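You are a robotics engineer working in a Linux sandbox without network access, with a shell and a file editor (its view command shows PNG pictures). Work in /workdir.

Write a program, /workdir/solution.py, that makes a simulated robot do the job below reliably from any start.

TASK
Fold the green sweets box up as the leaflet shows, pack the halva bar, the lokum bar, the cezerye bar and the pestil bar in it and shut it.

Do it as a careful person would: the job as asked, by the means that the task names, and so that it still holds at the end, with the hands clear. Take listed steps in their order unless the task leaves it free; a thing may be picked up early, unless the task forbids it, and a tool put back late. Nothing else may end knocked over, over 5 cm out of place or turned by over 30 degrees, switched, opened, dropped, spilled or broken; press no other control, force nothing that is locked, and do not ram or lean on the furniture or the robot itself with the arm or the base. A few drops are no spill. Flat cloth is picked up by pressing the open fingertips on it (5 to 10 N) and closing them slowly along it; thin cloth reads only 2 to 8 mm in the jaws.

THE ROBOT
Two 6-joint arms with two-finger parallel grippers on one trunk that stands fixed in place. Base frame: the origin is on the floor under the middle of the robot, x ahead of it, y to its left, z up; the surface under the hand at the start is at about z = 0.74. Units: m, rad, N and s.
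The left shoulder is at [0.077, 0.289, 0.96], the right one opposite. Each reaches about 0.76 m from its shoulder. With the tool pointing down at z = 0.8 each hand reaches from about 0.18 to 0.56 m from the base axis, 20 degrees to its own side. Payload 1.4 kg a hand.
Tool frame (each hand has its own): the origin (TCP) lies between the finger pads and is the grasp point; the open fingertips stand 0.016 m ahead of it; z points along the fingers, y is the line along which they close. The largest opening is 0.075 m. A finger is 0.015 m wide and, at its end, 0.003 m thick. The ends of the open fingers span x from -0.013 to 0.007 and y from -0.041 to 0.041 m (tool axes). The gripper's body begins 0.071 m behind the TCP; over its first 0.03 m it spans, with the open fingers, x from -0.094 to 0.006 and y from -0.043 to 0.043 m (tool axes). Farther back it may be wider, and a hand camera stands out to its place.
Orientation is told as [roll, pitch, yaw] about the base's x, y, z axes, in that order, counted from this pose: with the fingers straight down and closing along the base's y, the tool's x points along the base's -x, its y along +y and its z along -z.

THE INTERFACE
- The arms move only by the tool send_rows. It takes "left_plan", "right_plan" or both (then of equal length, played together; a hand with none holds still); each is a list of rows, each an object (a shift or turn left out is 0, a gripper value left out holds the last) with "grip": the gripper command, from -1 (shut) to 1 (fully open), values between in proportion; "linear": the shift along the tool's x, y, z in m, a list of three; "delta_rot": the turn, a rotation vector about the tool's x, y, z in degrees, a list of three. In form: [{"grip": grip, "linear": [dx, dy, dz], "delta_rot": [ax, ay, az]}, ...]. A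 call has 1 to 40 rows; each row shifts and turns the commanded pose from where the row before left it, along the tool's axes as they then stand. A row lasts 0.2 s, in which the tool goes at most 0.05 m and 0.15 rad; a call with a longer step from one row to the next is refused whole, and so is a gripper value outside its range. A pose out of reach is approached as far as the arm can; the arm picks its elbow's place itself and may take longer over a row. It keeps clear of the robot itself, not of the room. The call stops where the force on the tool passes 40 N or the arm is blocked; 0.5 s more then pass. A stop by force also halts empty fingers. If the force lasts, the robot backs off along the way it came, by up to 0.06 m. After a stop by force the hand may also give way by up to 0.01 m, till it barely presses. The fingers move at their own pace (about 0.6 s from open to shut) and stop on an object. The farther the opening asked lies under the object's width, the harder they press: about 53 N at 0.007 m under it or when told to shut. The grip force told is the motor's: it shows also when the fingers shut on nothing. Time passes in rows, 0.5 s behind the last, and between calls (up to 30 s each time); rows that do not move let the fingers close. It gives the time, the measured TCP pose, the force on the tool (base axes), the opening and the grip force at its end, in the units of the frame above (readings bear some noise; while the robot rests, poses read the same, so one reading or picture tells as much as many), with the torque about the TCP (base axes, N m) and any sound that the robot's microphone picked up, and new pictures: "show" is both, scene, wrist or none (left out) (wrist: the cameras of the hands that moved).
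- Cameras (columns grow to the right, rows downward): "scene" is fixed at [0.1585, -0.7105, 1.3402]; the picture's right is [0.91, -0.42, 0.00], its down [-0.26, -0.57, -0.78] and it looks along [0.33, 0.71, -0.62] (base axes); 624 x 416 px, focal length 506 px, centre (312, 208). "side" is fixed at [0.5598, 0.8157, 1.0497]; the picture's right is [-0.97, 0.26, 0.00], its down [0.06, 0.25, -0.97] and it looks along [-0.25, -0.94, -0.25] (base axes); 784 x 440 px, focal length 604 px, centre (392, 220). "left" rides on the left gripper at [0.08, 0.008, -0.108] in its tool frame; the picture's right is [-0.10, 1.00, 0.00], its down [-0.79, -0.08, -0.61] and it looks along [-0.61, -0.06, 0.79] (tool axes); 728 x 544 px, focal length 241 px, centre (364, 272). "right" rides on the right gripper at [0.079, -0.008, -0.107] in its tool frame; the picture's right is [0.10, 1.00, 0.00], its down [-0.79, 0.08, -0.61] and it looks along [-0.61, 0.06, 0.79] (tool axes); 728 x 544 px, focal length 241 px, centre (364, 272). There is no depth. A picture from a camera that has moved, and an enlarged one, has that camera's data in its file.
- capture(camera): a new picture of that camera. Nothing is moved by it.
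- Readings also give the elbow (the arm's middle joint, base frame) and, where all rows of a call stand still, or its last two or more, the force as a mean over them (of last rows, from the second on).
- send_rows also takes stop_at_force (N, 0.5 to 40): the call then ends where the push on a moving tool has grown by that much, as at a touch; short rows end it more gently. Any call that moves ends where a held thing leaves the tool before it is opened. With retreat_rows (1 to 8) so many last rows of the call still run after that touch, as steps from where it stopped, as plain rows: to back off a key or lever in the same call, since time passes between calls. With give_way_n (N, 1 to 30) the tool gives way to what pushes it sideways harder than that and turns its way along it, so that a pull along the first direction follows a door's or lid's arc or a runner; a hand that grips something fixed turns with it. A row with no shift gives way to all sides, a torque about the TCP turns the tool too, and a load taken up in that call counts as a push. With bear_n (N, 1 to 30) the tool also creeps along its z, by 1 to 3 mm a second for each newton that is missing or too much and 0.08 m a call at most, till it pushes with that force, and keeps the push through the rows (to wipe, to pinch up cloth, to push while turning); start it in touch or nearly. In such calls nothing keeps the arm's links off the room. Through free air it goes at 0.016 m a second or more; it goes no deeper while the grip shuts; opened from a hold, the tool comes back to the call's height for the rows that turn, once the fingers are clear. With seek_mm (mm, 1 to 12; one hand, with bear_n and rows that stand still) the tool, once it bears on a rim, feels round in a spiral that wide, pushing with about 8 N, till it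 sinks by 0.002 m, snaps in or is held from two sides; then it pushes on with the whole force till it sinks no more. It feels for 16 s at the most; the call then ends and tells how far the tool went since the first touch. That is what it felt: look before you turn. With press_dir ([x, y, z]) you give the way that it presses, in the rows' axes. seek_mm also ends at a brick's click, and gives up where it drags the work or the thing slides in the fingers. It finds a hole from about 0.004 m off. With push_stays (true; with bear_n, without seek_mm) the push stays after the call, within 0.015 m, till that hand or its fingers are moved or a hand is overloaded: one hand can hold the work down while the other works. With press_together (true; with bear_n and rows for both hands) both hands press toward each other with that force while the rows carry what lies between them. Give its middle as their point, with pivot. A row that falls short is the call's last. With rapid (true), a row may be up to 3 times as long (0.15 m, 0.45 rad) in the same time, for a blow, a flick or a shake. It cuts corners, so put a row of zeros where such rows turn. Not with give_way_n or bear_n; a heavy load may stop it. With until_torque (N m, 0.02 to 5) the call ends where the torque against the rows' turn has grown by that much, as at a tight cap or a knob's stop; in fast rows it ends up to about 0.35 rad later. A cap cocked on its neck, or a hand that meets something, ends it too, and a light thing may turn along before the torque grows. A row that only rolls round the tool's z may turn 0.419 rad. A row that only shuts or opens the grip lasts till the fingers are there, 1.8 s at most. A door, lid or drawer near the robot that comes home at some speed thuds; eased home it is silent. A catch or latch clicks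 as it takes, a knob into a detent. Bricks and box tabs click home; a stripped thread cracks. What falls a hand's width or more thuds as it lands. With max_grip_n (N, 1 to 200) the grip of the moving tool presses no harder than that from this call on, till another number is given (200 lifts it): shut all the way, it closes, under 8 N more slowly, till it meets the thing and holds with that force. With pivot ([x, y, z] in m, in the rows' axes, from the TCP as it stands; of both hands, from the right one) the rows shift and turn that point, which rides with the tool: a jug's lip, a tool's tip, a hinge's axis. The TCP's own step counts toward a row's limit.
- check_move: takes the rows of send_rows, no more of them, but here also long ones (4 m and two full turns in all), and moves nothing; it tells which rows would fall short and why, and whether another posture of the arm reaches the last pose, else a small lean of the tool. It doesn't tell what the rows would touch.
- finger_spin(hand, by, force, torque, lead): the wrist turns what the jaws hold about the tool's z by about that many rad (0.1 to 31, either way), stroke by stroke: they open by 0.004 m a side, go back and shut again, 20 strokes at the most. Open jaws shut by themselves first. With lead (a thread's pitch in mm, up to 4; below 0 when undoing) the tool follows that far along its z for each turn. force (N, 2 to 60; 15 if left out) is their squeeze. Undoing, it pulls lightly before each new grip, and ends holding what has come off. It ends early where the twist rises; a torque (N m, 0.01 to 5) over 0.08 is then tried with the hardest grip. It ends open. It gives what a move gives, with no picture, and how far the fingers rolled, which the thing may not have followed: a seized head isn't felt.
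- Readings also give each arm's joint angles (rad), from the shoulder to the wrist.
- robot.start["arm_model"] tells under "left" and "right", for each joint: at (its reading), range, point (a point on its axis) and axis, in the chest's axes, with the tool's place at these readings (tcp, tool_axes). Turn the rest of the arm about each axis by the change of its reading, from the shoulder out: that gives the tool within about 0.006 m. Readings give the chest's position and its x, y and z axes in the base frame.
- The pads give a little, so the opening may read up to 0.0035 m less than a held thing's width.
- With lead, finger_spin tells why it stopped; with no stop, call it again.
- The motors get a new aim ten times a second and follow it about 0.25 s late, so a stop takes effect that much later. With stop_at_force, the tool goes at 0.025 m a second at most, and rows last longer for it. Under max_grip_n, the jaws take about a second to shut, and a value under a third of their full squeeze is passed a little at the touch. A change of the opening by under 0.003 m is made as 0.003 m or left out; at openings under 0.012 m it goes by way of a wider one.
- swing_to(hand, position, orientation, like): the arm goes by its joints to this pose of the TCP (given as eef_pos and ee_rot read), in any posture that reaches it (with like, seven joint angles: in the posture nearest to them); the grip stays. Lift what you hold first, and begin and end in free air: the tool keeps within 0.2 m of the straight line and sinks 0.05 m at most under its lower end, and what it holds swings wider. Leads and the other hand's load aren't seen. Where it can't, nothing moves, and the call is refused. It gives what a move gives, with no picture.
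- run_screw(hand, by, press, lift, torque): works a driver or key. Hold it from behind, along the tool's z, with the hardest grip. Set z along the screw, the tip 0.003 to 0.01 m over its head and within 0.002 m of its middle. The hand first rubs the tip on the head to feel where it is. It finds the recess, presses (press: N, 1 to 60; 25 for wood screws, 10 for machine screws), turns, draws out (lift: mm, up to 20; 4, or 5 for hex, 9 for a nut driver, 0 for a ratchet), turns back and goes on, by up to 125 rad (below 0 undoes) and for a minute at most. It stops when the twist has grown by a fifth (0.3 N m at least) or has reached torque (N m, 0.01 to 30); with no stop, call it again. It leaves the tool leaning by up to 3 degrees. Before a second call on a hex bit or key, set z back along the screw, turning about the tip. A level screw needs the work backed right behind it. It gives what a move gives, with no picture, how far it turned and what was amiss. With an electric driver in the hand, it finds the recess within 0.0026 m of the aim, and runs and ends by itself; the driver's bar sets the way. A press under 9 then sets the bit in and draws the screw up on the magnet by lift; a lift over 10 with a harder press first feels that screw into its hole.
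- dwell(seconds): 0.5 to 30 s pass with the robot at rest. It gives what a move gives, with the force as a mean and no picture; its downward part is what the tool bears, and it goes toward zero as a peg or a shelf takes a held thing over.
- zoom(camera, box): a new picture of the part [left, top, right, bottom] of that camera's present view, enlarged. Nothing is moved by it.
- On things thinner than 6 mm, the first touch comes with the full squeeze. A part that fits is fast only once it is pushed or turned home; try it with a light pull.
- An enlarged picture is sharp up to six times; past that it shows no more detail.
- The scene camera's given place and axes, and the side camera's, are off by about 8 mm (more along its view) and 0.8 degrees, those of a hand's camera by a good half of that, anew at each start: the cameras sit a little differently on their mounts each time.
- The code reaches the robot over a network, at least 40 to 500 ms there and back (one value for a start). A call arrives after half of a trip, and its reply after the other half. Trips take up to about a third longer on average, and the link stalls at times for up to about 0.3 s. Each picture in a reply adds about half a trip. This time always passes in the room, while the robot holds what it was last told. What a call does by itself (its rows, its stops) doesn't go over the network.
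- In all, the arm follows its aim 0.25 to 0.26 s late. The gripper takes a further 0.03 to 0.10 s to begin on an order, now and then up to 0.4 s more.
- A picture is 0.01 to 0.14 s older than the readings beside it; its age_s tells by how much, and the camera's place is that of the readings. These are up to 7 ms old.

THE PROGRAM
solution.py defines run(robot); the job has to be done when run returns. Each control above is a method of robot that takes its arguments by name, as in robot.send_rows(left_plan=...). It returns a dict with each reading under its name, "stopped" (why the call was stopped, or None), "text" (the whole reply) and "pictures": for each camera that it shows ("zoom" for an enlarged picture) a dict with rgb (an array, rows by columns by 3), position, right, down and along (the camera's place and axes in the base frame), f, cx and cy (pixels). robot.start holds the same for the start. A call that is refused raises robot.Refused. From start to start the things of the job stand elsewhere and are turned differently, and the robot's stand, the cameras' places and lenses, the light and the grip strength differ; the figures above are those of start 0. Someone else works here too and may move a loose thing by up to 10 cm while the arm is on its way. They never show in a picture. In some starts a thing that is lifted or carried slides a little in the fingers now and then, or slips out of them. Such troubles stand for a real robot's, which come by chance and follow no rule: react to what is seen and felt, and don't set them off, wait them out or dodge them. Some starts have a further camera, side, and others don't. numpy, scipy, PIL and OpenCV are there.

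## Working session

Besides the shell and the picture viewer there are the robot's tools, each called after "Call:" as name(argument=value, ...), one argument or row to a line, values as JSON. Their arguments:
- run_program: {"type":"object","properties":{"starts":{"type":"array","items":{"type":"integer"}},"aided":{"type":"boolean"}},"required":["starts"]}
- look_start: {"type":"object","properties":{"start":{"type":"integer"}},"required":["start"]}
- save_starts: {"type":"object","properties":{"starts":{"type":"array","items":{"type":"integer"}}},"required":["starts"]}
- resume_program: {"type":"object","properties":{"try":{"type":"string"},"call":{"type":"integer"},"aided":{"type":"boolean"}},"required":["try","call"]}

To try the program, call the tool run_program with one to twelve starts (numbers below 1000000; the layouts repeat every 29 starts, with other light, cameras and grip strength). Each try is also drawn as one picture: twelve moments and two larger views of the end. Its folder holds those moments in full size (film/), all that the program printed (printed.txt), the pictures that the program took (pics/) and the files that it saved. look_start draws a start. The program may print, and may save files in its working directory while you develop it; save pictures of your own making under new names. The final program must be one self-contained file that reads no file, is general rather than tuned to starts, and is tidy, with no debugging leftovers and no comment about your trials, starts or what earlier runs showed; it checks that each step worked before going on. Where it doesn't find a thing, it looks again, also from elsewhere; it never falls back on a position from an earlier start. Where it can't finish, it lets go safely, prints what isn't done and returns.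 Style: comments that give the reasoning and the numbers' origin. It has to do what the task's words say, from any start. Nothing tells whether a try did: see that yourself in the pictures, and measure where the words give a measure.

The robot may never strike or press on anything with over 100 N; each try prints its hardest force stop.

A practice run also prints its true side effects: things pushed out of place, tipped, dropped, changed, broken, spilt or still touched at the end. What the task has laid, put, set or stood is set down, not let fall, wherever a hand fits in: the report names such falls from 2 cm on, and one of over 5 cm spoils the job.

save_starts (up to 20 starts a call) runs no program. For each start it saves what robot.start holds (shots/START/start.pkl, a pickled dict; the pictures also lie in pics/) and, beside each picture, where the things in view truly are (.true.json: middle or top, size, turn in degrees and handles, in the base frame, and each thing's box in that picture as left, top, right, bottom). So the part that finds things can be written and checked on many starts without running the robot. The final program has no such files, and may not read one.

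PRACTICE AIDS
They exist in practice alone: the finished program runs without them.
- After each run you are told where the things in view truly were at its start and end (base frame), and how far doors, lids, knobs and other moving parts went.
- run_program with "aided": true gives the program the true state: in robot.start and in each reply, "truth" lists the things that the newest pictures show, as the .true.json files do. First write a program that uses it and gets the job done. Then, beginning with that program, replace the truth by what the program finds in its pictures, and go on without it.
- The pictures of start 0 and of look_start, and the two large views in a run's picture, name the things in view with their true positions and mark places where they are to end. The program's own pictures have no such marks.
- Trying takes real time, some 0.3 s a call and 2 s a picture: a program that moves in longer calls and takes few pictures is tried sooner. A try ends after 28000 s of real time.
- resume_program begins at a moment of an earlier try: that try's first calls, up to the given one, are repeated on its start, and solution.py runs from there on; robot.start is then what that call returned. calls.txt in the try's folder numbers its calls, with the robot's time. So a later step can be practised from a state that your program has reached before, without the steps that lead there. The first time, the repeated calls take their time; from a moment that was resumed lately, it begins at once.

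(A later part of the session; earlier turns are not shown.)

```bash
cd /workdir/dev; cat plan.py eye.py
```

```text
# ---------------------------------------------------------------- choosing poses and ways
class Trouble(Exception):
    """A step that can't be done as planned."""

def other(h):
    return HANDS[h == 'left']

def panel_blocks(box):
    """A thin block for each panel that stands off the table."""
    out = {}
    for name, R, t in zip(NAMES, *box.frames()):
        ring = PANELS[name]['outline']
        lo, hi = ring.min(0), ring.max(0)
        if (ring @ R[2, :2] + t[2]).max() > box.pos[2] + 0.003:
            out[name] = t + R[:, :2] @ (lo + hi) / 2, R, np.r_[(hi - lo) / 2, CARD / 2]
    return out

def shape_of(W, h, keys=None):
    """The balls of an arm at these keys, or as it stands: true centres, commanded centres and radii."""
    hand, true, told = W.hands[h], [], []
    for s in keys or [hand.key()]:
        p, R = map(np.array, zip((s.p, s.R), hand.told(s.p, s.R, s.push) if keys else hand.chain.fk(hand.cmd)))
        c, r = arm_balls(p, R, hand.chain.ik(p, R)[2], s.opening, hand.load)
        true.append(c[0]), told.append(c[1])
    return np.array(true), np.array(told), r
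NOBODY = [], [], None

def eased(x):
    return np.minimum(x, 1 + 0.1 * (np.minimum(x, 4) - 1))

DEPTH = np.r_[TIP[2] - hand_balls(0)[:, 2], [1] * (len(NO_LOAD) + ARM_BALLS)]     # of each ball behind the fingertips
MARGIN = np.clip(0.003 + 0.1 * DEPTH, 0, 0.012)                  # grows from the tips, whose place is known best
SOME = (DEPTH > 0.06) | (np.arange(len(DEPTH)) % 3 == 0)

def clearance(c, r, blocks, touching=(), table=True):
    """For each pose, the least gap of its balls from the table and the blocks, in margins."""
    depth = DEPTH[:len(r)]
    gap = np.where((depth > 0.02) & table, c[..., 2] - r - TABLE - CARD, 1)
    low, high = c.min((0, 1)) - 0.09, c.max((0, 1)) + 0.09
    for name, b in blocks.items():
        size = np.abs(b[1]) @ b[2]
        if np.all(b[0] + size > low) and np.all(b[0] - size < high):
            gap = np.minimum(gap, np.where(depth > 0.045 if name in touching else True, block_gap(c, r, b), 1))
    return eased((gap / MARGIN[:len(r)]).min(1))

def ease(W, h, p, R, opening, box=None, mate=None, touching=(), floor=-1.0, push=0.0):
    """How well each pose suits: 1 and more is roomy, under 0 it is out of reach or meets something.
    The fingers may meet the panels and things named in `touching`; poses under `floor` aren't worked out further."""
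    hand = W.hands[h]
    mate = shape_of(W, other(h)) if mate is None else mate
    trunk = {name: b for name, b in TRUNK.items() if name != h}
    score = np.full(len(p), 2.0)
    # The true pose must clear the room; the commanded one, which the robot checks itself, must clear the robot.
    for told in (0, 1):
        k = np.flatnonzero(score > floor)
        pk, Rk = hand.told(p[k], R[k], np.broadcast_to(push, (len(p), 6))[k]) if told else (p[k], R[k])
        _, room, joints = hand.chain.ik(pk, Rk)
        score[k] = np.minimum(score[k], eased((room + 0.02) / 0.05 if told else (room - 0.03) / 0.2))
        m = score[k] > floor
        if not m.any():
            break
        k, (c, r) = k[m], arm_balls(pk[m], Rk[m], joints[m], opening, hand.load)
        if told:
            score[k] = np.minimum(score[k], clearance(c, r + 0.004, trunk, table=False))
        else:
            score[k] = np.minimum(score[k], clearance(c, r, {**trunk, **W.things, **panel_blocks(box or W.box)}, touching))
        for one in mate[told]:
            m = score[k] > floor
            if m.any():
                gap = ball_gap(c[m][:, SOME], r[SOME], one[None, SOME], mate[2][SOME])
                score[k[m]] = np.minimum(score[k[m]], eased((gap - 0.005 * told) / 0.012))
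    return score

JOINT_REACH = np.array([1, 1, 1, 0.7, 0.6, 0.35])   # how far a joint's turn moves the hand, roughly
def dense(qs, step=0.025):
    out = [qs[0][None]]
    for a, b in zip(qs, qs[1:]):
        n = int(np.max(np.abs(b - a) * JOINT_REACH) / step) + 1
        out.append(a + (b - a) * np.arange(1, n + 1)[:, None] / n)
    return np.concatenate(out)

def find_way(W, h, goal, opening, mate=None):
    """Joint waypoints from where the hand is to a pose, or None: the shortest clear way over a lazily checked roadmap."""
    hand = W.hands[h]
    chain, start = hand.chain, hand.true(hand.aim)
    ends = np.array([chain.ik(*start)[0], chain.ik(*goal)[0]])
    def worth(qs):
        return ease(W, h, *chain.fk(qs), opening, mate=mate)
    at_ends = worth(ends)
    def clear(qs):
        # Near its two ends the way need not be better than they are.
        away = np.abs((qs[:, None] - ends) * JOINT_REACH).max(2)
        return worth(qs) >= np.minimum(0.9, (at_ends - 0.25 + 6 * away).min(1))
    if at_ends[1] < -0.5:
        return None
    if clear(dense(ends)).all():
        return ends
    nodes = [ends]
    for p, R in (start, goal):
        back = RNG.uniform(0.01, 0.14, (50, 1)) * (RNG.uniform(0, 1, (50, 1)) * (UP + R[:, 2]) - R[:, 2] + RNG.normal(0, 0.25, (50, 3)))
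        nodes.append(chain.ik(p + back, np.tile(R, (50, 1, 1)))[0])
    u = RNG.uniform(0, 1, (200, 1))
    nodes.append(u * ends[0] + (1 - u) * ends[1] + RNG.normal(0, 1, (200, 6)) * [0.35, 0.3, 0.3, 0.25, 0.25, 0.4] + [-0.15, -0.2, 0, 0, 0, 0])
    nodes = np.concatenate(nodes)
    nodes = np.r_[ends, nodes[2:][clear(nodes[2:]) & np.all((nodes[2:] > chain.lo) & (nodes[2:] < chain.hi), 1)]]
    # Long hops are dear, as they are less likely to be clear.
    length = np.linalg.norm((nodes[:, None] - nodes) * JOINT_REACH, axis=2) ** 1.3 + 0.05
    checked = set()
    for _ in range(150):
        dist, before = dijkstra(length, indices=0, return_predecessors=True)
        if np.isinf(dist[1]):
            break
        way = [1]
        while way[-1]:
            way.append(before[way[-1]])
        for a, b in zip(way, way[1:]):
            if (a, b) not in checked:
                if not clear(dense(nodes[[a, b]])).all():
                    length[a, b] = length[b, a] = 0
                    break
                checked.add((a, b))
        else:
            return nodes[way[::-1]]
    return None

def follow_way(W, h, way, opening):
    hand = W.hands[h]
    qs = dense(way, 0.08)[1:]
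    before = hand.q.copy()
    if abs(opening - hand.opening) > 0.002 and hand.load is NO_LOAD:
        W.play({}, {h: opening})
    if not W.play({h: hand.follow(list(zip(*hand.chain.fk(qs))), np.zeros((len(qs), 6)))}, rest=3):
        raise Trouble('the way was blocked')
    if np.linalg.norm(hand.tip() - hand.key(hand.aim).p - hand.key(hand.aim).R @ TIP) > 0.018:
        # So far off in free air, the robot's commanded pose isn't the one kept here.
        note('RESYNC', h, mm(hand.tip() - hand.key(hand.aim).p - hand.key(hand.aim).R @ TIP))
        hand.cmd = hand.command(hand.q, hand.sense, 0)
    else:
        hand.learn(before)

def travel(W, h, goal, opening):
    """Go to a pose through free air; the other hand makes room if it must."""
    let_go(W, h)
    way = find_way(W, h, goal, opening)
    if way is None:
        park(W, other(h), shape_of(W, h, [Key(*goal, opening)]))
        way = find_way(W, h, goal, opening)
    if way is None:
        raise Trouble('no clear way')
    follow_way(W, h, way, opening)

def move(W, h, keys, step=0.008, chunk=3, **options):
    """Straight lines through the keys. Where the hand has no load it goes a few rows at a time, making up for its lag."""
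    hand = W.hands[h]
    a, rows = hand.key(hand.aim), []
    for b in keys:
        if b.box and W.hands[other(h)].holds:
            b = b.following(W.box)
        part = between((a.p, a.R), (b.p, b.R), step=step, least=int(abs(b.ask - a.ask) / 0.02) + 1)
        for j, pose in enumerate(part):
            u = (j + 1) / len(part)
            rows.append((pose, a.push + u * (b.push - a.push), a.ask + u * (b.ask - a.ask) if b.ask and a.ask else b.ask))
        a = b
    while rows:
        free = not np.any(rows[0][1])
        n = next((i for i, row in enumerate(rows) if np.any(row[1]) == free or free and i == chunk), len(rows))
        (poses, pushes, widths), rows, before = zip(*rows[:n]), rows[n:], hand.q
        learns = free and not np.any(hand.push)
        if not W.play({h: hand.follow(poses, pushes)}, {h: widths}, rest=1, **options):
            return False
        if learns:
            hand.learn(before)
    return True

def drive(W, h, keys, most=9.0, keep=False, snaps=False, **options):
    """Go through keys that push a panel, adding as much force as it takes to keep up with them. A finger that runs
    ahead has slipped off, unless the panel `snaps`: then it goes on from where it has got to."""
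    hand, behind = W.hands[h], 0.0
    extra = hand.extra * keep
    def lag(key):
        return (key.following(W.box) if W.hands[other(h)].holds else key).p + key.R @ TIP - hand.tip()
    for key in keys:
        if behind < -0.008 and lag(key) @ key.into < 0 and key is not keys[-1]:
            continue
        for _ in range(5):
            # A panel's edge is as much lower as the finger lags, and the tip must stay under it.
            step = key.plus(extra + 0.01 * UP)
            step.p = key.p - UP * np.clip(behind, 0, 0.008) * key.rise
            hand.aim = hand.q
            if not move(W, h, [step], **options) and not W.slipped:
                return False
            behind = lag(step) @ key.into
            if behind < -0.016 and not snaps:
                return False
            # The force that would make up most of the lag if the panel gave way; more would set the hand swinging.
            J = hand.chain.jac(hand.q)[2][:3]
            extra = (extra + np.linalg.solve(J / STIFF @ J.T + np.eye(3) / 350, lag(step))) * (behind > -0.008)
            extra -= min(extra @ key.into, 0) * key.into
            hardest = np.linalg.norm(extra) > most
            extra = hand.extra = extra * most / max(most, np.linalg.norm(extra))
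            if behind < 0.0035 or hardest:
                break
    return True

def settle(W, h, key, within=0.0015):
    """Repeat a key until the fingertips are there."""
    for _ in range(3):
        if np.linalg.norm(W.hands[h].tip() - key.p - key.R @ TIP) < within:
            break
        move(W, h, [key])

def let_go(W, h):
    """Take a pressing hand off the card: straight up, or it drags the box along."""
    hand = W.hands[h]
    if hand.holds:
        p, R = hand.true(hand.aim)
        hand.holds = None
        move(W, h, [Key(p + d, R, hand.opening) for d in (0.002 * UP, 0.008 * UP, 0.012 * UP - 0.015 * R[:, 2])])
        W.loosen(0.002, 1)

def leaning(lean, toward, spin):
    """Tool axes with the hand leaning by `lean` toward the bearing `toward`, camera first at bearing `spin` (degrees)."""
    lean, toward, spin = np.broadcast_arrays(*map(np.radians, (lean, toward, spin)))
    axis = np.stack([-np.sin(toward), np.cos(toward), 0 * toward], -1)
    return rv(axis * lean[..., None]) @ rv((spin - np.pi)[..., None] * UP) @ R0

def grid(*ranges):
    return [g.ravel() for g in np.meshgrid(*ranges, indexing='ij')]

def lowest_corner(R, opening=0.0):
    """The point of the fingertips that meets a level surface first."""
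    down = -R[..., 2, :]
    return np.stack([0.0005 + 0.0055 * np.clip(down[..., 0] * 10, -1, 1), (opening / 2 + 0.0023) * np.clip(down[..., 1] * 10, -1, 1), 0 * down[..., 0] + TIP[2]], -1)

def park(W, h, mate=NOBODY):
    """Take a hand out of the way, on its own side and clear of where the other will be (`mate`)."""
    let_go(W, h)
    s, opening = 1 if h == 'left' else -1, W.hands[h].opening
    for x, y, z in ((0.30, 0.30, 0.93), (0.30, 0.40, 0.95), (0.26, 0.48, 0.97), (0.32, 0.24, 1.0)):
        p, R = np.array([x, s * y, z]), leaning(15, 180 + s * (y - 0.36) * 300, 180 + s * (y - 0.36) * 300)
        way = find_way(W, h, (p, R), opening) if ease(W, h, p[None], R[None], opening, mate=mate)[0] > 1 else None
        if way is not None:
            return follow_way(W, h, way, opening)
    raise Trouble('no way back')

# ---------------------------------------------------------------- where each hand's camera sits
def _finger_outline():
    """Points (tool axes, y from the pad) round the end of a finger, as its own camera sees it."""
    line = np.array([(-18.5, 0, 0.2), (-9.1, 0, 10.2), (-5.3, 0, 15.5), (5.5, 0, 15.7), (6, 2.7, 15.3), (6, 6.9, -9.5), (6, 11, -19.5)]) / 1000
    parts = [(a + u * (b - a), b - a) for a, b, n in zip(line, line[1:], (6, 4, 8, 4, 16, 6)) for u in (np.arange(n) + 0.5) / n]
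    return map(np.array, zip(*parts))
OUTLINE, OUTLINE_DIR = _finger_outline()

def pick(image, uv):
    uv = uv.astype(np.float32)
    return cv2.remap(image, uv[..., 0], uv[..., 1], cv2.INTER_LINEAR, borderMode=cv2.BORDER_REPLICATE)

def find_eye(hand, pic):
    """The camera's place on the hand that makes both fingertips match the picture, and the worse tip's match (0 to 1)."""
    v = View(pic)
    v.pos, v.R = hand.mount
    rgb = cv2.GaussianBlur(v.rgb.astype(np.float32), (0, 0), 0.7)
    fingers = []
    for s in (-1, 1):
        P = (OUTLINE + [0, hand.width / 2, 0]) * [1, s, 1]
        t = v.project(P + 0.01 * OUTLINE_DIR * [1, s, 1])[0] - v.project(P)[0]
        inside = np.array([(-0.012, s * (hand.width / 2 + y), -0.025) for y in np.linspace(-0.004, 0.016, 15)])
        colours = pick(rgb, v.project(inside[None])[0])[0]
        d = np.log((rgb + 12) / (np.median(colours[np.argsort(np.ptp(colours, axis=1))[:7]], 0) + 12))
        # The finger is dark grey: whatever has a colour, or is much brighter, isn't finger.
        other_colour = np.tanh(3 * np.ptp(d, axis=2) + 0.7 * np.maximum(d.mean(2) - 0.2, 0))
        fingers.append((P, s * np.c_[t[:, 1], -t[:, 0]] / np.linalg.norm(t, axis=1, keepdims=True), other_colour))
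    shift = np.zeros(3)
    for span, count in ((0.012, 19), (0.002, 9), (0.002, 9), (0.0005, 7)):
        coarse = span > 0.01
        shifts = shift + (np.array(grid(*[np.linspace(-span, span, count)] * 3)).T * [1, 1, 2]) @ v.R.T
        gap = v.f * (0.009 if coarse else 0.003)
        scores = []
        for P, normal, image in fingers:
            uv = v.project(P - shifts[:, None])[0]
            step = pick(image if coarse else rgb, uv + gap * normal) - pick(image if coarse else rgb, uv - gap * normal)
            scores.append((step if coarse else np.sqrt(np.linalg.norm(step, axis=-1))).mean(1))
        k = np.argmax(scores[0] + scores[1])
        shift, match = shifts[k], min(s[k] for s in scores) if coarse else match
    return v.pos + shift, match
```

```bash
cd /workdir/dev; cat see.py
```

```text
# ---------------------------------------------------------------- finding things
def placed(points, poses):
    """Points (in a thing's axes, z from the table) at each of its poses x, y, yaw."""
    c, s = np.cos(np.radians(poses[:, 2:])), np.sin(np.radians(poses[:, 2:]))
    x, y, z = points.T
    return np.stack([poses[:, :1] + c * x - s * y, poses[:, 1:2] + s * x + c * y, TABLE + z + 0 * c], -1)

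def search(score, middle, half, count):
    """The pose with the best score within a range, by sampling ever closer round the best few."""
    poses = middle + RNG.uniform(-1, 1, (count, 3)) * half
    spread = np.array(half) / count ** (1 / 3) * 2
    for keep in (30, 12, 6, 3, 2, 1):
        best = poses[np.argsort(-np.concatenate([score(poses[i:i + 2000]) for i in range(0, len(poses), 2000)]))[:keep]]
        poses = np.r_[best, np.repeat(best, 600 // keep, 0) + RNG.normal(0, 1, (600, 3)) * spread]
        spread = spread * 0.5
    return best[0], score(best)[0]

def sampled(view, image, P):
    """An image's values at points, and 0 where they are out of the picture."""
    uv = view.project(P)[0].astype(np.float32)
    return cv2.remap(image, uv[..., 0], uv[..., 1], cv2.INTER_LINEAR, borderValue=0)

def unhidden(view):
    """1 where the picture shows no arm."""
    mask = np.ones(view.rgb.shape[:2], np.float32)
    centres, radii = view.balls
    uv, depth = view.project(centres)
    for c, d, r, far in zip(uv, depth, radii, np.linalg.norm(centres - view.pos, axis=1)):
        if d > r and far > r + 0.03:
            cv2.circle(mask, np.round(c).astype(int).tolist(), int(view.f * r * np.sqrt(far / d) / d) + 2, 0, -1)
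    return mask

def find_box(box, views, half):
    """The box, folded as it is, moved within a range to where its silhouette lies nearest to that of the green in the pictures."""
    Rs, ts = frames = box.frames()
    rim = (ts[E_PANEL] + apply(Rs[E_PANEL], E_POINT + 0.002 * E_OUT))[::3]
    seen = []
    for v in views:
        green, shown = v.feat[..., 0] > 0.08, unhidden(v)
        far = sum(cv2.distanceTransform((~(m & (shown > 0))).astype(np.uint8), cv2.DIST_L2, 3) for m in (green, ~green))
        image = shown * (0.7 - np.minimum(far * np.linalg.norm(v.pos - box.pos) / v.f, 0.05) / 0.05)
        seen.append((v, image.astype(np.float32), (rim[first_hit(frames, v.pos, rim - v.pos)[1] < 0] - [*box.pos[:2], TABLE]) @ box.R))
    def score(poses):
        return np.mean([sampled(v, image, placed(points, poses)).mean(1) for v, image, points in seen], 0)
    x, y, yaw = search(score, np.r_[box.pos[:2], box.yaw], half, 8000)[0]
    return Box([x, y, box.pos[2]], Rz(yaw), box.ang)

# Log red over green, log blue over green and log brightness, each less that of the table's wood, which takes out a camera's colour cast.
COLOURS = {'wood': (0, 0, -0.15), 'green': (-0.65, 0.2, -0.6), 'grey': (-0.17, 0.3, -0.9), 'halva': (-0.18, 0.25, 0.3),
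           'lokum': (0.18, 0.41, -0.05), 'cezerye': (0.3, -0.3, -0.15), 'pestil': (0.06, 0.64, -0.75)}
BARS = ('halva', 'lokum', 'cezerye', 'pestil')
BAR = np.array([0.0425, 0.016, 0.0095])     # half sizes

def colours(view):
    """For each colour, how much each pixel belongs to it (0 where an arm is in the way)."""
    r, g, b = np.log(cv2.GaussianBlur(view.rgb.astype(np.float32), (0, 0), 0.7) + 6).transpose(2, 0, 1)
    hue = np.dstack([r - g, b - g, g])
    wood = hue[(np.abs(hue[..., 0] - 0.27) < 0.17) & (np.abs(hue[..., 1] + 0.5) < 0.27)]
    hue -= np.median(wood, 0) if len(wood) > 2000 else np.float32([0.21, -0.36, 4.9])
    far = np.array([np.square((hue - np.float32(c)) * np.float32([1, 1, 0.25])).sum(2) for c in COLOURS.values()])
    near = np.exp((far.min(0) - far) / 0.015)
    return dict(zip(COLOURS, near / near.sum(0) * unhidden(view)))

def ring(a, b):
    """Points round a rectangle with these half sizes."""
    return np.array([(u * a, s * b) for s in (-1, 1) for u in np.linspace(-0.9, 0.9, 7)] + [(s * a, u * b) for s in (-1, 1) for u in (-0.7, -0.25, 0.25, 0.7)])

def level(points, z):
    return np.c_[points, np.full(len(points), z)]

def find_bar(name, views, middle=(0.42, 0.0), half=(0.36, 0.66), taken=()):
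    """A bar's block and how well it matches (0 to 1): its colour just inside its outline, and table or card just outside."""
    images = []
    for v in views:
        c = v.colours = v.colours or colours(v)
        # Print and glare are as white as the halva's wrapper.
        own = c[name] + 0.5 * c['halva'] * (name != 'halva')
        images.append((own - c['wood'] - 0.5 * c['green'] - 0.3 * c['grey'], c['wood'] + c['green'] - own, c[name], sum(c.values())))
    inside, outside = ring(*BAR[:2] - 0.002), ring(*BAR[:2] + 0.003)
    points = np.concatenate([level(p, z) for p in (inside, outside) for z in (0.001, 2 * BAR[2])])
    def score(poses):
        P, total, shown = placed(points, poses), 0, 0
        for v, (own, ground, _, seen) in zip(views, images):
            a, b = np.split(P, 2, 1)
            # A point beside the bar is hidden by it at one of the two heights at most.
            match = sampled(v, own, a).mean(1) + np.maximum(*np.split(sampled(v, ground, b), 2, 1)).mean(1)
            part = sampled(v, seen, P).mean(1)
            weight = part / np.linalg.norm(a[:, 0] - v.pos, axis=1) ** 2
            total, shown = total + weight * match / 2, shown + weight * part
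        return total / (shown + 1.5) - sum(np.linalg.norm(poses[:, :2] - other[:2], axis=1) < 0.025 for other in taken)
    cells = np.stack(np.meshgrid(*[np.arange(m - h, m + h, 0.005) for m, h in zip(middle, half)], [TABLE + BAR[2]], indexing='ij'), -1)[:, :, 0]
    plan = sum(sampled(v, image[2], cells) for v, image in zip(views, images)) / (0.5 + sum(sampled(v, image[3], cells) for v, image in zip(views, images)))
    spots = cv2.GaussianBlur(plan, (0, 0), 2) - 2 * cv2.GaussianBlur(plan, (0, 0), 9)
    found = []
    for _ in range(5):
        i, j = np.unravel_index(spots.argmax(), spots.shape)
        spots[max(i - 6, 0):i + 7, max(j - 6, 0):j + 7] = -9
        found.append(search(score, np.r_[cells[i, j, :2], 0], (0.03, 0.03, 90), 1500))
    (x, y, yaw), match = max(found, key=lambda f: f[1])
    return block((x, y, TABLE + BAR[2]), BAR, Rz(yaw)), match

SHEET = np.array([0.21, 0.149, 0.004])      # the leaflet is an A3 sheet that leans back on its stand at 60 degrees
def find_leaflet(views):
    """The leaflet's block and how well it matches: white along its margin, and wood before its foot and beside its lower corners."""
    def on_sheet(points):
        return level(np.array(points), 0) @ Rx(60).T + [0, 0, 0.003]
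    margin = on_sheet([(x, 0.005) for x in np.linspace(-0.2, 0.2, 11)] + [(s * 0.205, y) for s in (-1, 1) for y in np.linspace(0.01, 0.29, 12)])
    beside = np.r_[[(x, -0.008, 0) for x in np.linspace(-0.2, 0.2, 11)], on_sheet([(s * 0.218, y) for s in (-1, 1) for y in np.linspace(0.01, 0.15, 8)])]
    images = []
    for v in views:
        c = v.colours = v.colours or colours(v)
        white = cv2.GaussianBlur(c['halva'] + 0.7 * c['grey'] - c['wood'], (0, 0), 2)
        images.append((white, cv2.GaussianBlur(c['wood'] - 0.5 * c['halva'], (0, 0), 2)))
    def score(poses):
        return np.mean([sampled(v, white, placed(margin, poses)).mean(1) + sampled(v, wood, placed(beside, poses)).mean(1) for v, (white, wood) in zip(views, images)], 0) / 2
    (x, y, yaw), match = search(score, (0.62, 0, -90), (0.25, 0.4, 40), 20000)
    R = Rz(yaw) @ Rx(60)
    return block([x, y, TABLE + 0.003] + SHEET[1] * R[:, 1], SHEET, R), match

def snap(W, cameras):
    return [W.place_view(c, W.robot.capture(camera=c)['pictures'][c]) for c in cameras]

def crease_match(box, views, names, values):
    """How well the panels that ride on a crease match the pictures, for each of the `values` of the named creases."""
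    moving, every = RIDES[NAMES.index(names[0])] > 0, 3 if len(names) > 1 else 1
    Rs, ts = box.frames()
    others, variants = (Rs, ts - 9 * moving[:, None] * UP), [box.with_(dict(zip(names, v))).frames() for v in values]
    k = np.flatnonzero(np.isin(E_PANEL, [NAMES.index(n) for n in names]))[::every]
    Rs, ts = (np.array(a)[:, E_PANEL[k]] for a in zip(*variants))
    inside, total = ts + apply(Rs, E_POINT[k] - 0.005 * E_OUT[k]), np.zeros(len(values))
    for v in views:
        e = visible_edges(v, others, np.flatnonzero(moving[E_PANEL])[::every], variants)
        off, w = find_edges(v, e, 0.004)
        total += np.bincount(e['variant'], w * np.exp(-(off / e['scale'] / 0.003) ** 2) - 0.3, len(values))
        # Where no other panel is behind or before it, the panel itself has to show green.
        ray = inside - v.pos
        alone = first_hit(others, v.pos, ray.reshape(-1, 3))[1].reshape(len(values), -1) < 0
        total += np.sum(alone * np.abs(np.sum(Rs[..., 2] * ray, -1)) / np.linalg.norm(ray, axis=-1) * sampled(v, v.green, inside), 1)
    return total * every

SIDES = (('+', 1), ('-', -1))
EARS = ('fear+', 'fear-', 'bear+', 'bear-')
ROLL = ('front', 'top', 'inner')
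# The angles at which each crease, or pair of them, may be found; a crease comes before those that ride on it.
SCANS = [((n,), np.arange(-60 if n in EARS else 0, 108, 3)[:, None]) for n in ('side+', 'side-', *EARS)]
CURLS = [(a, 0) for a in range(0, 104, 7)] + [(a, a) for a in range(12, 92, 4)] + [(a, a / 3) for a in range(40, 100, 7)]
SCANS += [(ROLL, np.array([(a, *curl) for a in range(0, 92, 5) for curl in CURLS])), (('back', 'lid'), np.transpose(grid(*[range(0, 97, 4)] * 2)))]
SCANS += [((n,), np.arange(0, 108, 3)[:, None]) for n in ('flap', 'wing+', 'wing-')]

def rescan(W, views, best):
    """A fit only finds a crease near its guess, so one whose panels match badly is tried at all angles."""
    for names, values in SCANS if len(views) == len(W.cameras) and best.share > 0.25 else ():
        moving = RIDES[NAMES.index(names[0])] > 0
        if W.free.issuperset(names) and best.good[moving].sum() < 0.7 * best.seen[moving].sum() + 5:
            values = np.r_[[[best.fitted.ang[n] for n in names]], values]
            match = np.concatenate([crease_match(best.fitted, best.views, names, part) for part in np.array_split(values, len(values) // 200 + 1)])
            found = values[match.argmax()]
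            if match.max() > match[0] + 7 and np.abs(np.cumsum(found - values[0])).max() > 5:
                again = W.trial(views, [best.box.with_(dict(zip(names, found)))], WIDE if best.moved else FINE, best.moved)
                note('  SCAN', names, np.round(values[0]), found, round(match.max() - match[0]), round(again.score - best.score))
                best = again if again.score > best.score + 8 else best
    return best

def look(W, cameras, tries=({},)):
    """Update the state from new pictures; `tries` lists crease angles that the box may have. Gives the views."""
    views, guesses = snap(W, cameras), [W.box.with_(t) for t in tries]
    while True:
        first = W.trial(views, guesses)
        best = rescan(W, views, first)
        if best.share < 0.7:
            # The box may have been moved; a fit at another place has to be clearly better.
            places = [find_box(g, views, (0.13, 0.13, 45)) for g in (first.box, guesses[-1])[:len(guesses)]]
            place = max((W.trial(views, [p], WIDE, 0.02) for p in places), key=lambda t: t.score).box
            moved = rescan(W, views, W.trial(views, [Box(place.pos, place.R, g.ang) for g in guesses] + [first.box], WIDE, 0.02))
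            best = moved if moved.score > best.score + 0.08 * best.seen.sum() + 10 else best
            note('  SEARCH', 'moved' if best is moved else 'same', round(best.share, 2), round(moved.share, 2))
        if len(views) == len(W.cameras) or best.share > 0.45 and np.linalg.norm(best.box.pos + best.step[:3] - W.box.pos) < 0.015:
            break
        views += snap(W, [c for c in W.cameras if c not in cameras])
    if best.share < 0.3:
        raise Trouble('the box is not where it was')
    W.accept(best, views)
    looked(W, views, best)
    return views

def taken_by(W, name):
    """The places of the other bars."""
    return [W.things[n][0] for n in BARS if n != name and n in W.things] + [W.box.at(x, 3) for n, x in W.packed.items() if n != name]

def find_bars(W, views, names):
    """The halva comes last, since glare on another bar looks like it."""
    for name in names:
        W.things.pop(name, None)
    for name in sorted(names, key=lambda n: n == 'halva'):
        bar, match = find_bar(name, views, taken=taken_by(W, name))
        note('  bar', name, mm(bar[0][:2], 0), round(float(match), 2))
        if match > 0.42:
            W.things[name] = bar

def overview(W, lean, x=0.3, y=0.3):
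    """Pictures from high over each side of the table, with the fingers pointing forward by `lean` so that they hide less of it."""
    for h, s in sorted(zip(HANDS, (1, -1)), key=lambda o: o[1] * W.hands[o[0]].tip()[1]):
        travel(W, h, (np.array([x + 0.002 * lean, s * y, 0.97]), leaning(lean, 180, 180)), OPEN)

def calibrate(W, matches):
    """Find each camera's place on its hand from the fingertips in its picture; this takes a plain ground behind them."""
    for h, hand in W.hands.items():
        if matches[h] < 0.5:
            eye, match = find_eye(hand, W.robot.zoom(camera=h, box=[250, 200, 480, 372])['pictures']['zoom'])
            note('  eye', h, mm(eye - hand.mount[0]), round(float(match), 2))
            if match > matches[h]:
                hand.eye, matches[h] = (eye, hand.eye[1]), match

def survey(W):
    """Find the flat blank, the leaflet and the bars."""
    matches, W.box = dict.fromkeys(HANDS, 0.3), Box((0.38, 0, TABLE + CARD / 2), np.eye(3))
    calibrate(W, matches)
    for x, y in ((0.3, 0.3), (0.27, 0.2), (0.3, 0.42)):
        overview(W, 0, x, y)
        calibrate(W, matches)
        views = snap(W, W.cameras)
        guesses = [find_box(Box((0.38, 0, TABLE + CARD / 2), Rz(yaw)), views, (0.25, 0.35, 50)) for yaw in (0, 90, 180, 270)]
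        best = W.trial(views, guesses, (0.06, 0.045, 0.03) + WIDE, 0.05)
        note('  blank', round(best.share, 2))
        if best.share < 0.55:
            continue
        W.accept(best, views)
        looked(W, views, best)
        overview(W, 28, x, y)
        views += look(W, HANDS)
        leaflet, match = find_leaflet(views)
        note('  leaflet', mm(leaflet[0][:2], 0), round(float(match), 2))
        find_bars(W, views, BARS)
        if match > 0.3 and len(W.things) >= len(BARS):
            W.things['leaflet'] = leaflet
            # The table reaches at least as far as what lies on it.
            points = [W.box.at(*1000 * p, 0, n) for n in NAMES for p in PANELS[n]['outline']] + [W.things[n][0] for n in BARS]
            points += [leaflet[0] + s * SHEET[0] * leaflet[1][:, 0] for s in (-1, 1)]
            W.table = cv2.convexHull(np.float32(points)[:, :2].copy())
            return
    raise Trouble('the blank, the leaflet or a bar was not found')
```

```bash
cd /workdir/dev; sed -n 1,260p fold.py
```

```text
# ---------------------------------------------------------------- a fingertip on a panel
def _finger_edges():
    """Points along the four long edges of a finger: x, y from the pad, z."""
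    up = np.r_[np.arange(0, 0.016, 0.001), np.arange(0.016, 0.047, 0.002)]
    thick = 0.0025 + 0.17 * up + 0.25 * np.maximum(up - 0.026, 0)
    front, rear = 0 * up + 0.006, -0.0053 - 0.85 * up
    return np.concatenate([np.c_[x, y, TIP[2] - up] for x, y in ((front, 0 * up), (front, thick), (rear, 0 * up), (rear, 0.0013 + thick / 2))])
FINGER_EDGES = _finger_edges()
SHUT_EDGES = np.r_[FINGER_EDGES, FINGER_EDGES * [1, -1, 1]]

def within(name, uv):
    """Whether points in the flat blank's axes lie on a panel (its convex hull)."""
    ring = cv2.convexHull(PANELS[name]['outline'].astype(np.float32))[:, 0].astype(float)
    t = np.roll(ring, -1, 0) - ring
    return np.all(uv @ np.c_[t[:, 1], -t[:, 0]].T <= np.sum(ring * np.c_[t[:, 1], -t[:, 0]], 1) + 1e-7, -1)

def normal(box, name, face=-1):
    return face * box.frames()[0][NAMES.index(name)][:, 2]

def way_off(box, name, face=-1):
    """The way off a panel's face: along its normal, but never down into the table."""
    away = normal(box, name, face)
    away[2] = max(away[2], 0)
    return away / np.linalg.norm(away)

def touch(box, name, spot, R, opening, face=-1, finger=None):
    """TCP places, one for each R, at which a fingertip lies on a face of a panel (-1: the box's outside) at `spot` (mm).
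    Where the finger's shank meets the panel's edge first, it stays that much short.
    `finger` is the side (+-1 along the tool's y) of the one that touches, if the jaws are open.
    Also gives the places of contact in the flat blank's axes."""
    Rs, ts = box.frames()
    Rp, t = Rs[NAMES.index(name)], ts[NAMES.index(name)]
    if finger is None:
        rays, tip = SHUT_EDGES @ R.transpose(0, 2, 1), R @ TIP
    else:
        side = np.stack([1 + 0 * finger, finger, 1 + 0 * finger], -1)[:, None]
        rays = ((FINGER_EDGES + [0, opening / 2, 0]) * side) @ R.transpose(0, 2, 1)
        tip = R @ TIP + R[..., 1] * finger[:, None] * opening / 2
    p = box.at(*spot, 0, name) - tip
    # The tip stays a centimetre under the panel's highest edge, so that this can't slip off it.
    brim = (PANELS[name]['outline'] @ Rp[2, :2]).max() + t[2]
    away = way_off(box, name, face)
    p[:, 2] = np.maximum(np.minimum(p[:, 2], brim - 0.010 - 0.1 * min(brim - TABLE, 0.04) + 0.022 * away[2] - tip[:, 2]), box.pos[2] - rays[..., 2].min(1))
    local, d = (p[:, None] + rays - t) @ Rp, away @ Rp
    shift = (face * CARD / 2 - local[..., 2]) / d[2]
    hits = local[..., :2] + shift[..., None] * d[:2]
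    shift = np.where(within(name, hits), shift, 0)
    return p + shift.max(1)[:, None] * away, hits[np.arange(len(p)), shift.argmax(1)]

def lever(name, uv):
    """How far points of a panel are from its crease."""
    x, y, _ = PANELS[name]['axis']
    return np.abs((uv - PANELS[name]['pivot'][:2]) @ [-y, x])

# A crease bent this far (degrees) ... keeps this much; past about 115 degrees it is crushed and keeps more.
PEAKS, KEPT = (0, 12, 42, 106, 138, 160), (0, 0, 17, 56, 78, 90)
def keeps(peak):
    return np.interp(peak, PEAKS, KEPT)

def turns(angles, axis):
    return rv(np.radians(angles)[:, None] * np.eye(3)[axis])

# ---------------------------------------------------------------- strokes
class Stroke:
    """A move in many variants. keys(box, k) lists its steps for the variants k; the first and last are in free air.
    `touching` names the panels that the fingers are meant to meet."""
    def __init__(self, box, keys, cost, touching):
        steps = keys(box, np.arange(len(cost)))
        self.box, self.keys, self.touching = box, keys, touching
        self.limit = dict.fromkeys(HANDS, 2.0)     # the ease that something else allows each hand and variant
        self.held = len(steps)                     # for how many steps the other hand holds the box
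        self.helper = None                         # the stroke that it does after that
        self.cost = cost + np.max([s.cost + 0 * cost for s in steps], 0)
        hardest = int(np.argmax([np.abs(s.push).max() for s in steps]))
        self.samples = [steps[i] for i in sorted({*np.linspace(0, len(steps) - 1, 9).astype(int), 1, hardest})]
        # How well the hand clears the box itself is the same wherever the box lies.
        self.bound = np.full(len(cost), 1.3)
        for s in self.samples:
            k, balls = np.flatnonzero(self.bound > 0), hand_balls(s.opening)
            if len(k):
                c = s.p[k, None] + balls[:, :3] @ s.R[k].transpose(0, 2, 1)
                self.bound[k] = np.minimum(self.bound[k], clearance(c, balls[:, 3], panel_blocks(s.box), touching))
    def rate(self, W, h, box, quick=False, most=60, mate=NOBODY):
        """The best variants for a hand, with their ease less their cost; reach sifts them before clearance does."""
        samples = [s if box is self.box else s.carried(self.box, box) for s in (self.samples[2::3] if quick else self.samples)]
        score = np.minimum(self.bound, self.limit[h])
        k = np.flatnonzero(score > 0.15)
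        score = score[k]
        for step in ('reach', 'clearance'):
            for s in samples:
                if len(k):
                    new = (W.hands[h].chain.ik(s.p[k], s.R[k])[1] - 0.03) / 0.2 if step == 'reach' else ease(W, h, s.p[k], s.R[k], s.opening, s.box, mate, self.touching, 0.1, s.push[k])
                    score = np.minimum(score, new)
                    k, score = k[score > 0.15], score[score > 0.15]
            if step == 'reach' and mate is not NOBODY and len(k):
                s = samples[len(samples) // 2]
                score = np.minimum(score, ease(W, h, s.p[k], s.R[k], s.opening, s.box, mate, self.touching, 0.1, s.push[k]))
                k, score = k[score > 0.15], score[score > 0.15]
            order = np.argsort(self.cost[k] - score)
            if step == 'reach':
                order = order[:150:3] if quick else order[:400]
            k, score = k[order], score[order]
        return [(worth, h, i) for worth, i in zip(score - self.cost[k], k[:most])]
    def steps(self, box, i):
        return [s.one() for s in self.keys(box, np.array([i]))]

def sweep(W, h, steps):
    """The balls of an arm along a stroke."""
    return shape_of(W, h, [steps[j] for j in np.linspace(0, len(steps) - 1, 11).astype(int)])

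def press_poses(W, h, places, states, mate, force):
    """Poses of the shut fingers on these places (listed best first), best first, each with its worth."""
    i, lean, toward, spin = grid(np.arange(len(places)), (12, 26, 38, 50), np.arange(0, 360, 30), np.arange(0, 360, 24))
    R = leaning(lean, toward, spin)
    p = np.array(places)[i] - apply(R, lowest_corner(R))
    cost = 0.002 * lean + 0.02 * i
    _, room, joints = W.hands[h].chain.ik(p, R)
    score = np.minimum((room - 0.03) / 0.2, 1.3)
    if len(mate[0]):
        # Crossed arms lock each other in: each wrist has to keep to its own side of the other.
        apart = (joints[:, 1, 1, None] - mate[0][:, 4 - ARM_BALLS, 1]) * (1 if h == 'left' else -1)
        score = np.minimum(score, 0.4 + apart.min(1) / 0.1)
    for box, who in [(states[0], (mate[0][::max(1, len(mate[0]) - 1)], [], mate[2]))] + [(b, NOBODY) for b in states[1:]] + [(states[0], mate)]:
        k = np.flatnonzero(score > 0.15)
        k = k[np.argsort((cost - score)[k])]
        if who is mate:
            score[k[150:]], k = 0, k[:150]
        if len(k):
            score[k] = np.minimum(score[k], ease(W, h, p[k], R[k], 0.0, box, who, ROLL * int(places[0][2] > TABLE + 0.02), floor=0.15, push=np.r_[-force * UP, 0, 0, 0]))
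    return [(score[k] - cost[k], (p[k], R[k])) for k in np.argsort(cost - score)[:4] if score[k] > 0.15]

def look_again(W, h):
    """A last look from a hand before it touches the box; if that has been moved, the stroke has to be planned anew."""
    before = W.box
    W.loosen(0.002, 1)
    look(W, [h])
    if max(np.linalg.norm(W.box.at(0, y) - before.at(0, y)) for y in (-100, 100)) > 0.025:
        raise Trouble('the box has moved')

def press(W, h, pose):
    """Come down on the box from just above, looking first, and keep it pressed on the table."""
    before = W.box
    look_again(W, h)
    p, R = carried(pose, before, W.box)
    move(W, h, [Key(p + 0.004 * UP, R)] + [Key(p, R, loads=[(-u * HOLD * UP, TIP)]) for u in (0.2, 0.6, 1)])
    W.hands[h].holds = True

HOLD = 14.0
def pair(W, stroke, box, spots):
    """The best hand and variant for a stroke with the box at this place, and poses for the other hand on the spots."""
    options = sorted(sum((stroke.rate(W, h, box) for h in HANDS), []), reverse=True)
    best = -9, None, None, None
    for worth, h, i in options[:1] + options[2:40:7]:
        if worth < best[0] + 0.15:
            break
        if not spots:
            return worth, h, i, None
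        steps = stroke.steps(box, i)
        if stroke.helper:
            worth = min(worth, max(stroke.helper.rate(W, other(h), box, mate=sweep(W, h, steps[stroke.held - 2:-5])), default=(-9,))[0])
        steps = steps[:stroke.held]
        states = [steps[j].box for j in np.linspace(0, len(steps) - 4, 6).astype(int)]
        poses = press_poses(W, other(h), [box.at(*s) for s in spots], states, sweep(W, h, steps), HOLD)
        if poses and min(worth, poses[0][0]) > best[0]:
            best = min(worth, poses[0][0]), h, i, poses
    return best

# ---------------------------------------------------------------- sliding the box to where a stroke is easy
def shifted(box, d):
    """The box moved by x, y (m) and turned (degrees)."""
    return Box(box.pos + [d[0], d[1], 0], Rz(d[2]) @ box.R, box.ang)

def slide_path(W, d):
    """The steps of a slide, which turns the box before, while or after shifting it, or None. The box must
    meet nothing on the way, and its floor must stay where the table is known to be."""
    Rs, ts = W.box.frames()
    rim = (ts[E_PANEL] + apply(Rs[E_PANEL], E_POINT))[::3] - W.box.pos
    end = shifted(W.box, d)
    if any(cv2.pointPolygonTest(W.table, end.at(x, y)[:2].tolist(), False) < 0 for x in (-90, 90) for y in (-60, 60)):
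        return None
    for corner in np.array([np.array(d) / 2, (d[0], d[1], 0), (0, 0, d[2])]):
        path = np.concatenate([np.linspace(a, b, int(np.abs((b - a) / [0.02, 0.02, 7]).max()) + 2) for a, b in ((0 * corner, corner), (corner, d))])
        points = np.array([W.box.pos + [x, y, 0] + rim @ Rz(turn).T for x, y, turn in path])
        gap = np.min([block_gap(points, 0, b).min(1) for b in (TRUNK['plate'], TRUNK['column'], *W.things.values())], 0)
        if gap.min() >= min(0.012, gap[0] - 0.001):
            return path
    return None

def handles(box):
    """Places where the jaws can pinch a standing wall: panel, spot and the bearing of its outside."""
    out = [('side' + t, (s * 120, y), 90 - 90 * s) for t, s in SIDES for y in (0, -30, 30) if box.ang['side' + t] > 55]
    return out + [('front', (x, -90), -90) for x in (0, -40, 40) if min(box.ang[n] for n in ('front', 'top', 'inner')) > 80]

def drag_stroke(box, path):
    """The open fingertips press on the floor and take the box along, since they grip it twice as well as the table does."""
    out, side, flip = grid(np.arange(0, 180, 20), np.arange(-40, 41, 10), (90, -90))
    R_all = turns(out, 2) @ turns(side, 0) @ turns(flip, 2) @ R0
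    def keys(box, k):
        def key(d, press, ahead=np.zeros(3)):
            b = shifted(box, d)
            R, pull = b.R @ R_all[k], 0.3 * ahead * [1, 1, 0] / (np.linalg.norm(ahead[:2]) + 0.001)
            return Key(b.at(0, 0, 1.5) - apply(R, lowest_corner(R) * [1, 0, 1]), R, 0.06, b, [(press * (pull - UP), TIP)])
        on = [key(path[0], press) for press in (2, 6, 12)] + [key(b, 12, b - a) for a, b in zip(path, path[1:])] + [key(path[-1], press) for press in (8, 2)]
        return [on[0].off(z * UP) for z in (0.025, 0.005)] + on + [on[-1].off(z * UP) for z in (0.006, 0.03)]
    return Stroke(box, keys, 0.003 * np.abs(side), ())

def slide_stroke(box, path, only=None):
    """The jaws pinch a wall and take the box along, lifted a little so that they don't press it on the table."""
    grips = [g for g in handles(box) if only in (None, g[0])]
    if not grips:
        return drag_stroke(box, path)
    j, side, flip = grid(np.arange(len(grips)), np.arange(-40, 41, 10), (90, -90))
    out = np.array([g[2] for g in grips])[j]
    R_all = turns(out, 2) @ turns(side, 0) @ turns(flip, 2) @ R0
    def keys(box, k):
        def key(d, lift, opening):
            b = shifted(box, d)
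            R = b.R @ R_all[k]
            return Key(np.array([b.at(*spot, 0, name) for name, spot, _ in grips])[j[k]] + lift * UP - R @ TIP, R, max(opening, 0.004), b, ask=opening)
        first = [key(path[0], 0.05, 0.034), key(path[0], 0, 0.034)] + [key(path[0], 0, 0)] * 5
        return first + [key(d, 0.004, 0) for d in path] + [key(path[-1], 0, 0)] + [key(path[-1], z, 0.034) for z in (0, 0, 0.05)]
    return Stroke(box, keys, 0.003 * np.abs(side) + 0.03 * (j % 3 > 0), [g[0] for g in grips] + ['top', 'inner'])

def better_place(W, stroke, spots, now):
    """The slide that makes a stroke easiest for the least effort, or None; found by sampling ever closer round the best."""
    def effort(d):
        return 0.1 + 1.2 * np.hypot(d[0], d[1]) + 0.002 * abs(d[2])
    found = []
    for spread in (1, 1.5, 0.5, 0.3):
        middle = max(found)[1] if found and spread < 1 else np.r_[(np.array([0.38, 0]) - W.box.pos[:2]) / 2, 0]
        tries = middle + spread * RNG.normal(0, 1, (200, 3)) * [0.04, 0.06, 30]
        for d in itertools.islice((d for d in tries if slide_path(W, d) is not None), 20):
            b = shifted(W.box, d)
            worths = [max(stroke.rate(W, h, b, True), default=(-1,))[0] for h in HANDS]
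            if stroke.helper:
                worths = np.minimum(worths, [max(stroke.helper.rate(W, other(h), b, True), default=(-1,))[0] for h in HANDS])
            if spots:
                far = [np.linalg.norm(b.pos[:2] - W.hands[other(h)].chain.foot[:2]) for h in HANDS]
                worths = np.minimum(worths, (0.64 - np.array(far)) / 0.1)
            found.append((min(max(worths), 1.0) - effort(d), tuple(d)))
    best = now, None
    for guess, d in sorted(found, reverse=True)[:8]:
        if guess > best[0] + 0.1:
            worth = min(pair(W, stroke, shifted(W.box, d), spots)[0], pair(W, slide_stroke(W.box, slide_path(W, d)), W.box, ())[0] + 0.4, 1.0) - effort(d)
            best = max(best, (worth, d), key=lambda o: o[0])
    return best[1]

def slide(W, d):
    reached = perform(W, slide_stroke(W.box, slide_path(W, d)), may_slide=False, max_grip_n=20)
    W.box = reached.box.with_(W.box.ang)
    W.loosen(0.008, 3)
    observe(W)

def choose(W, stroke, spots=(), may_slide=True):
    """As `pair`, after sliding the box to a better place if that pays."""
    # Where a stroke has failed, another variant of it gets its chance.
    stroke.cost = stroke.cost + RNG.uniform(0, W.whim, len(stroke.cost))
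    worth, h, i, poses = pair(W, stroke, W.box, spots)
    for _ in range(3):
```

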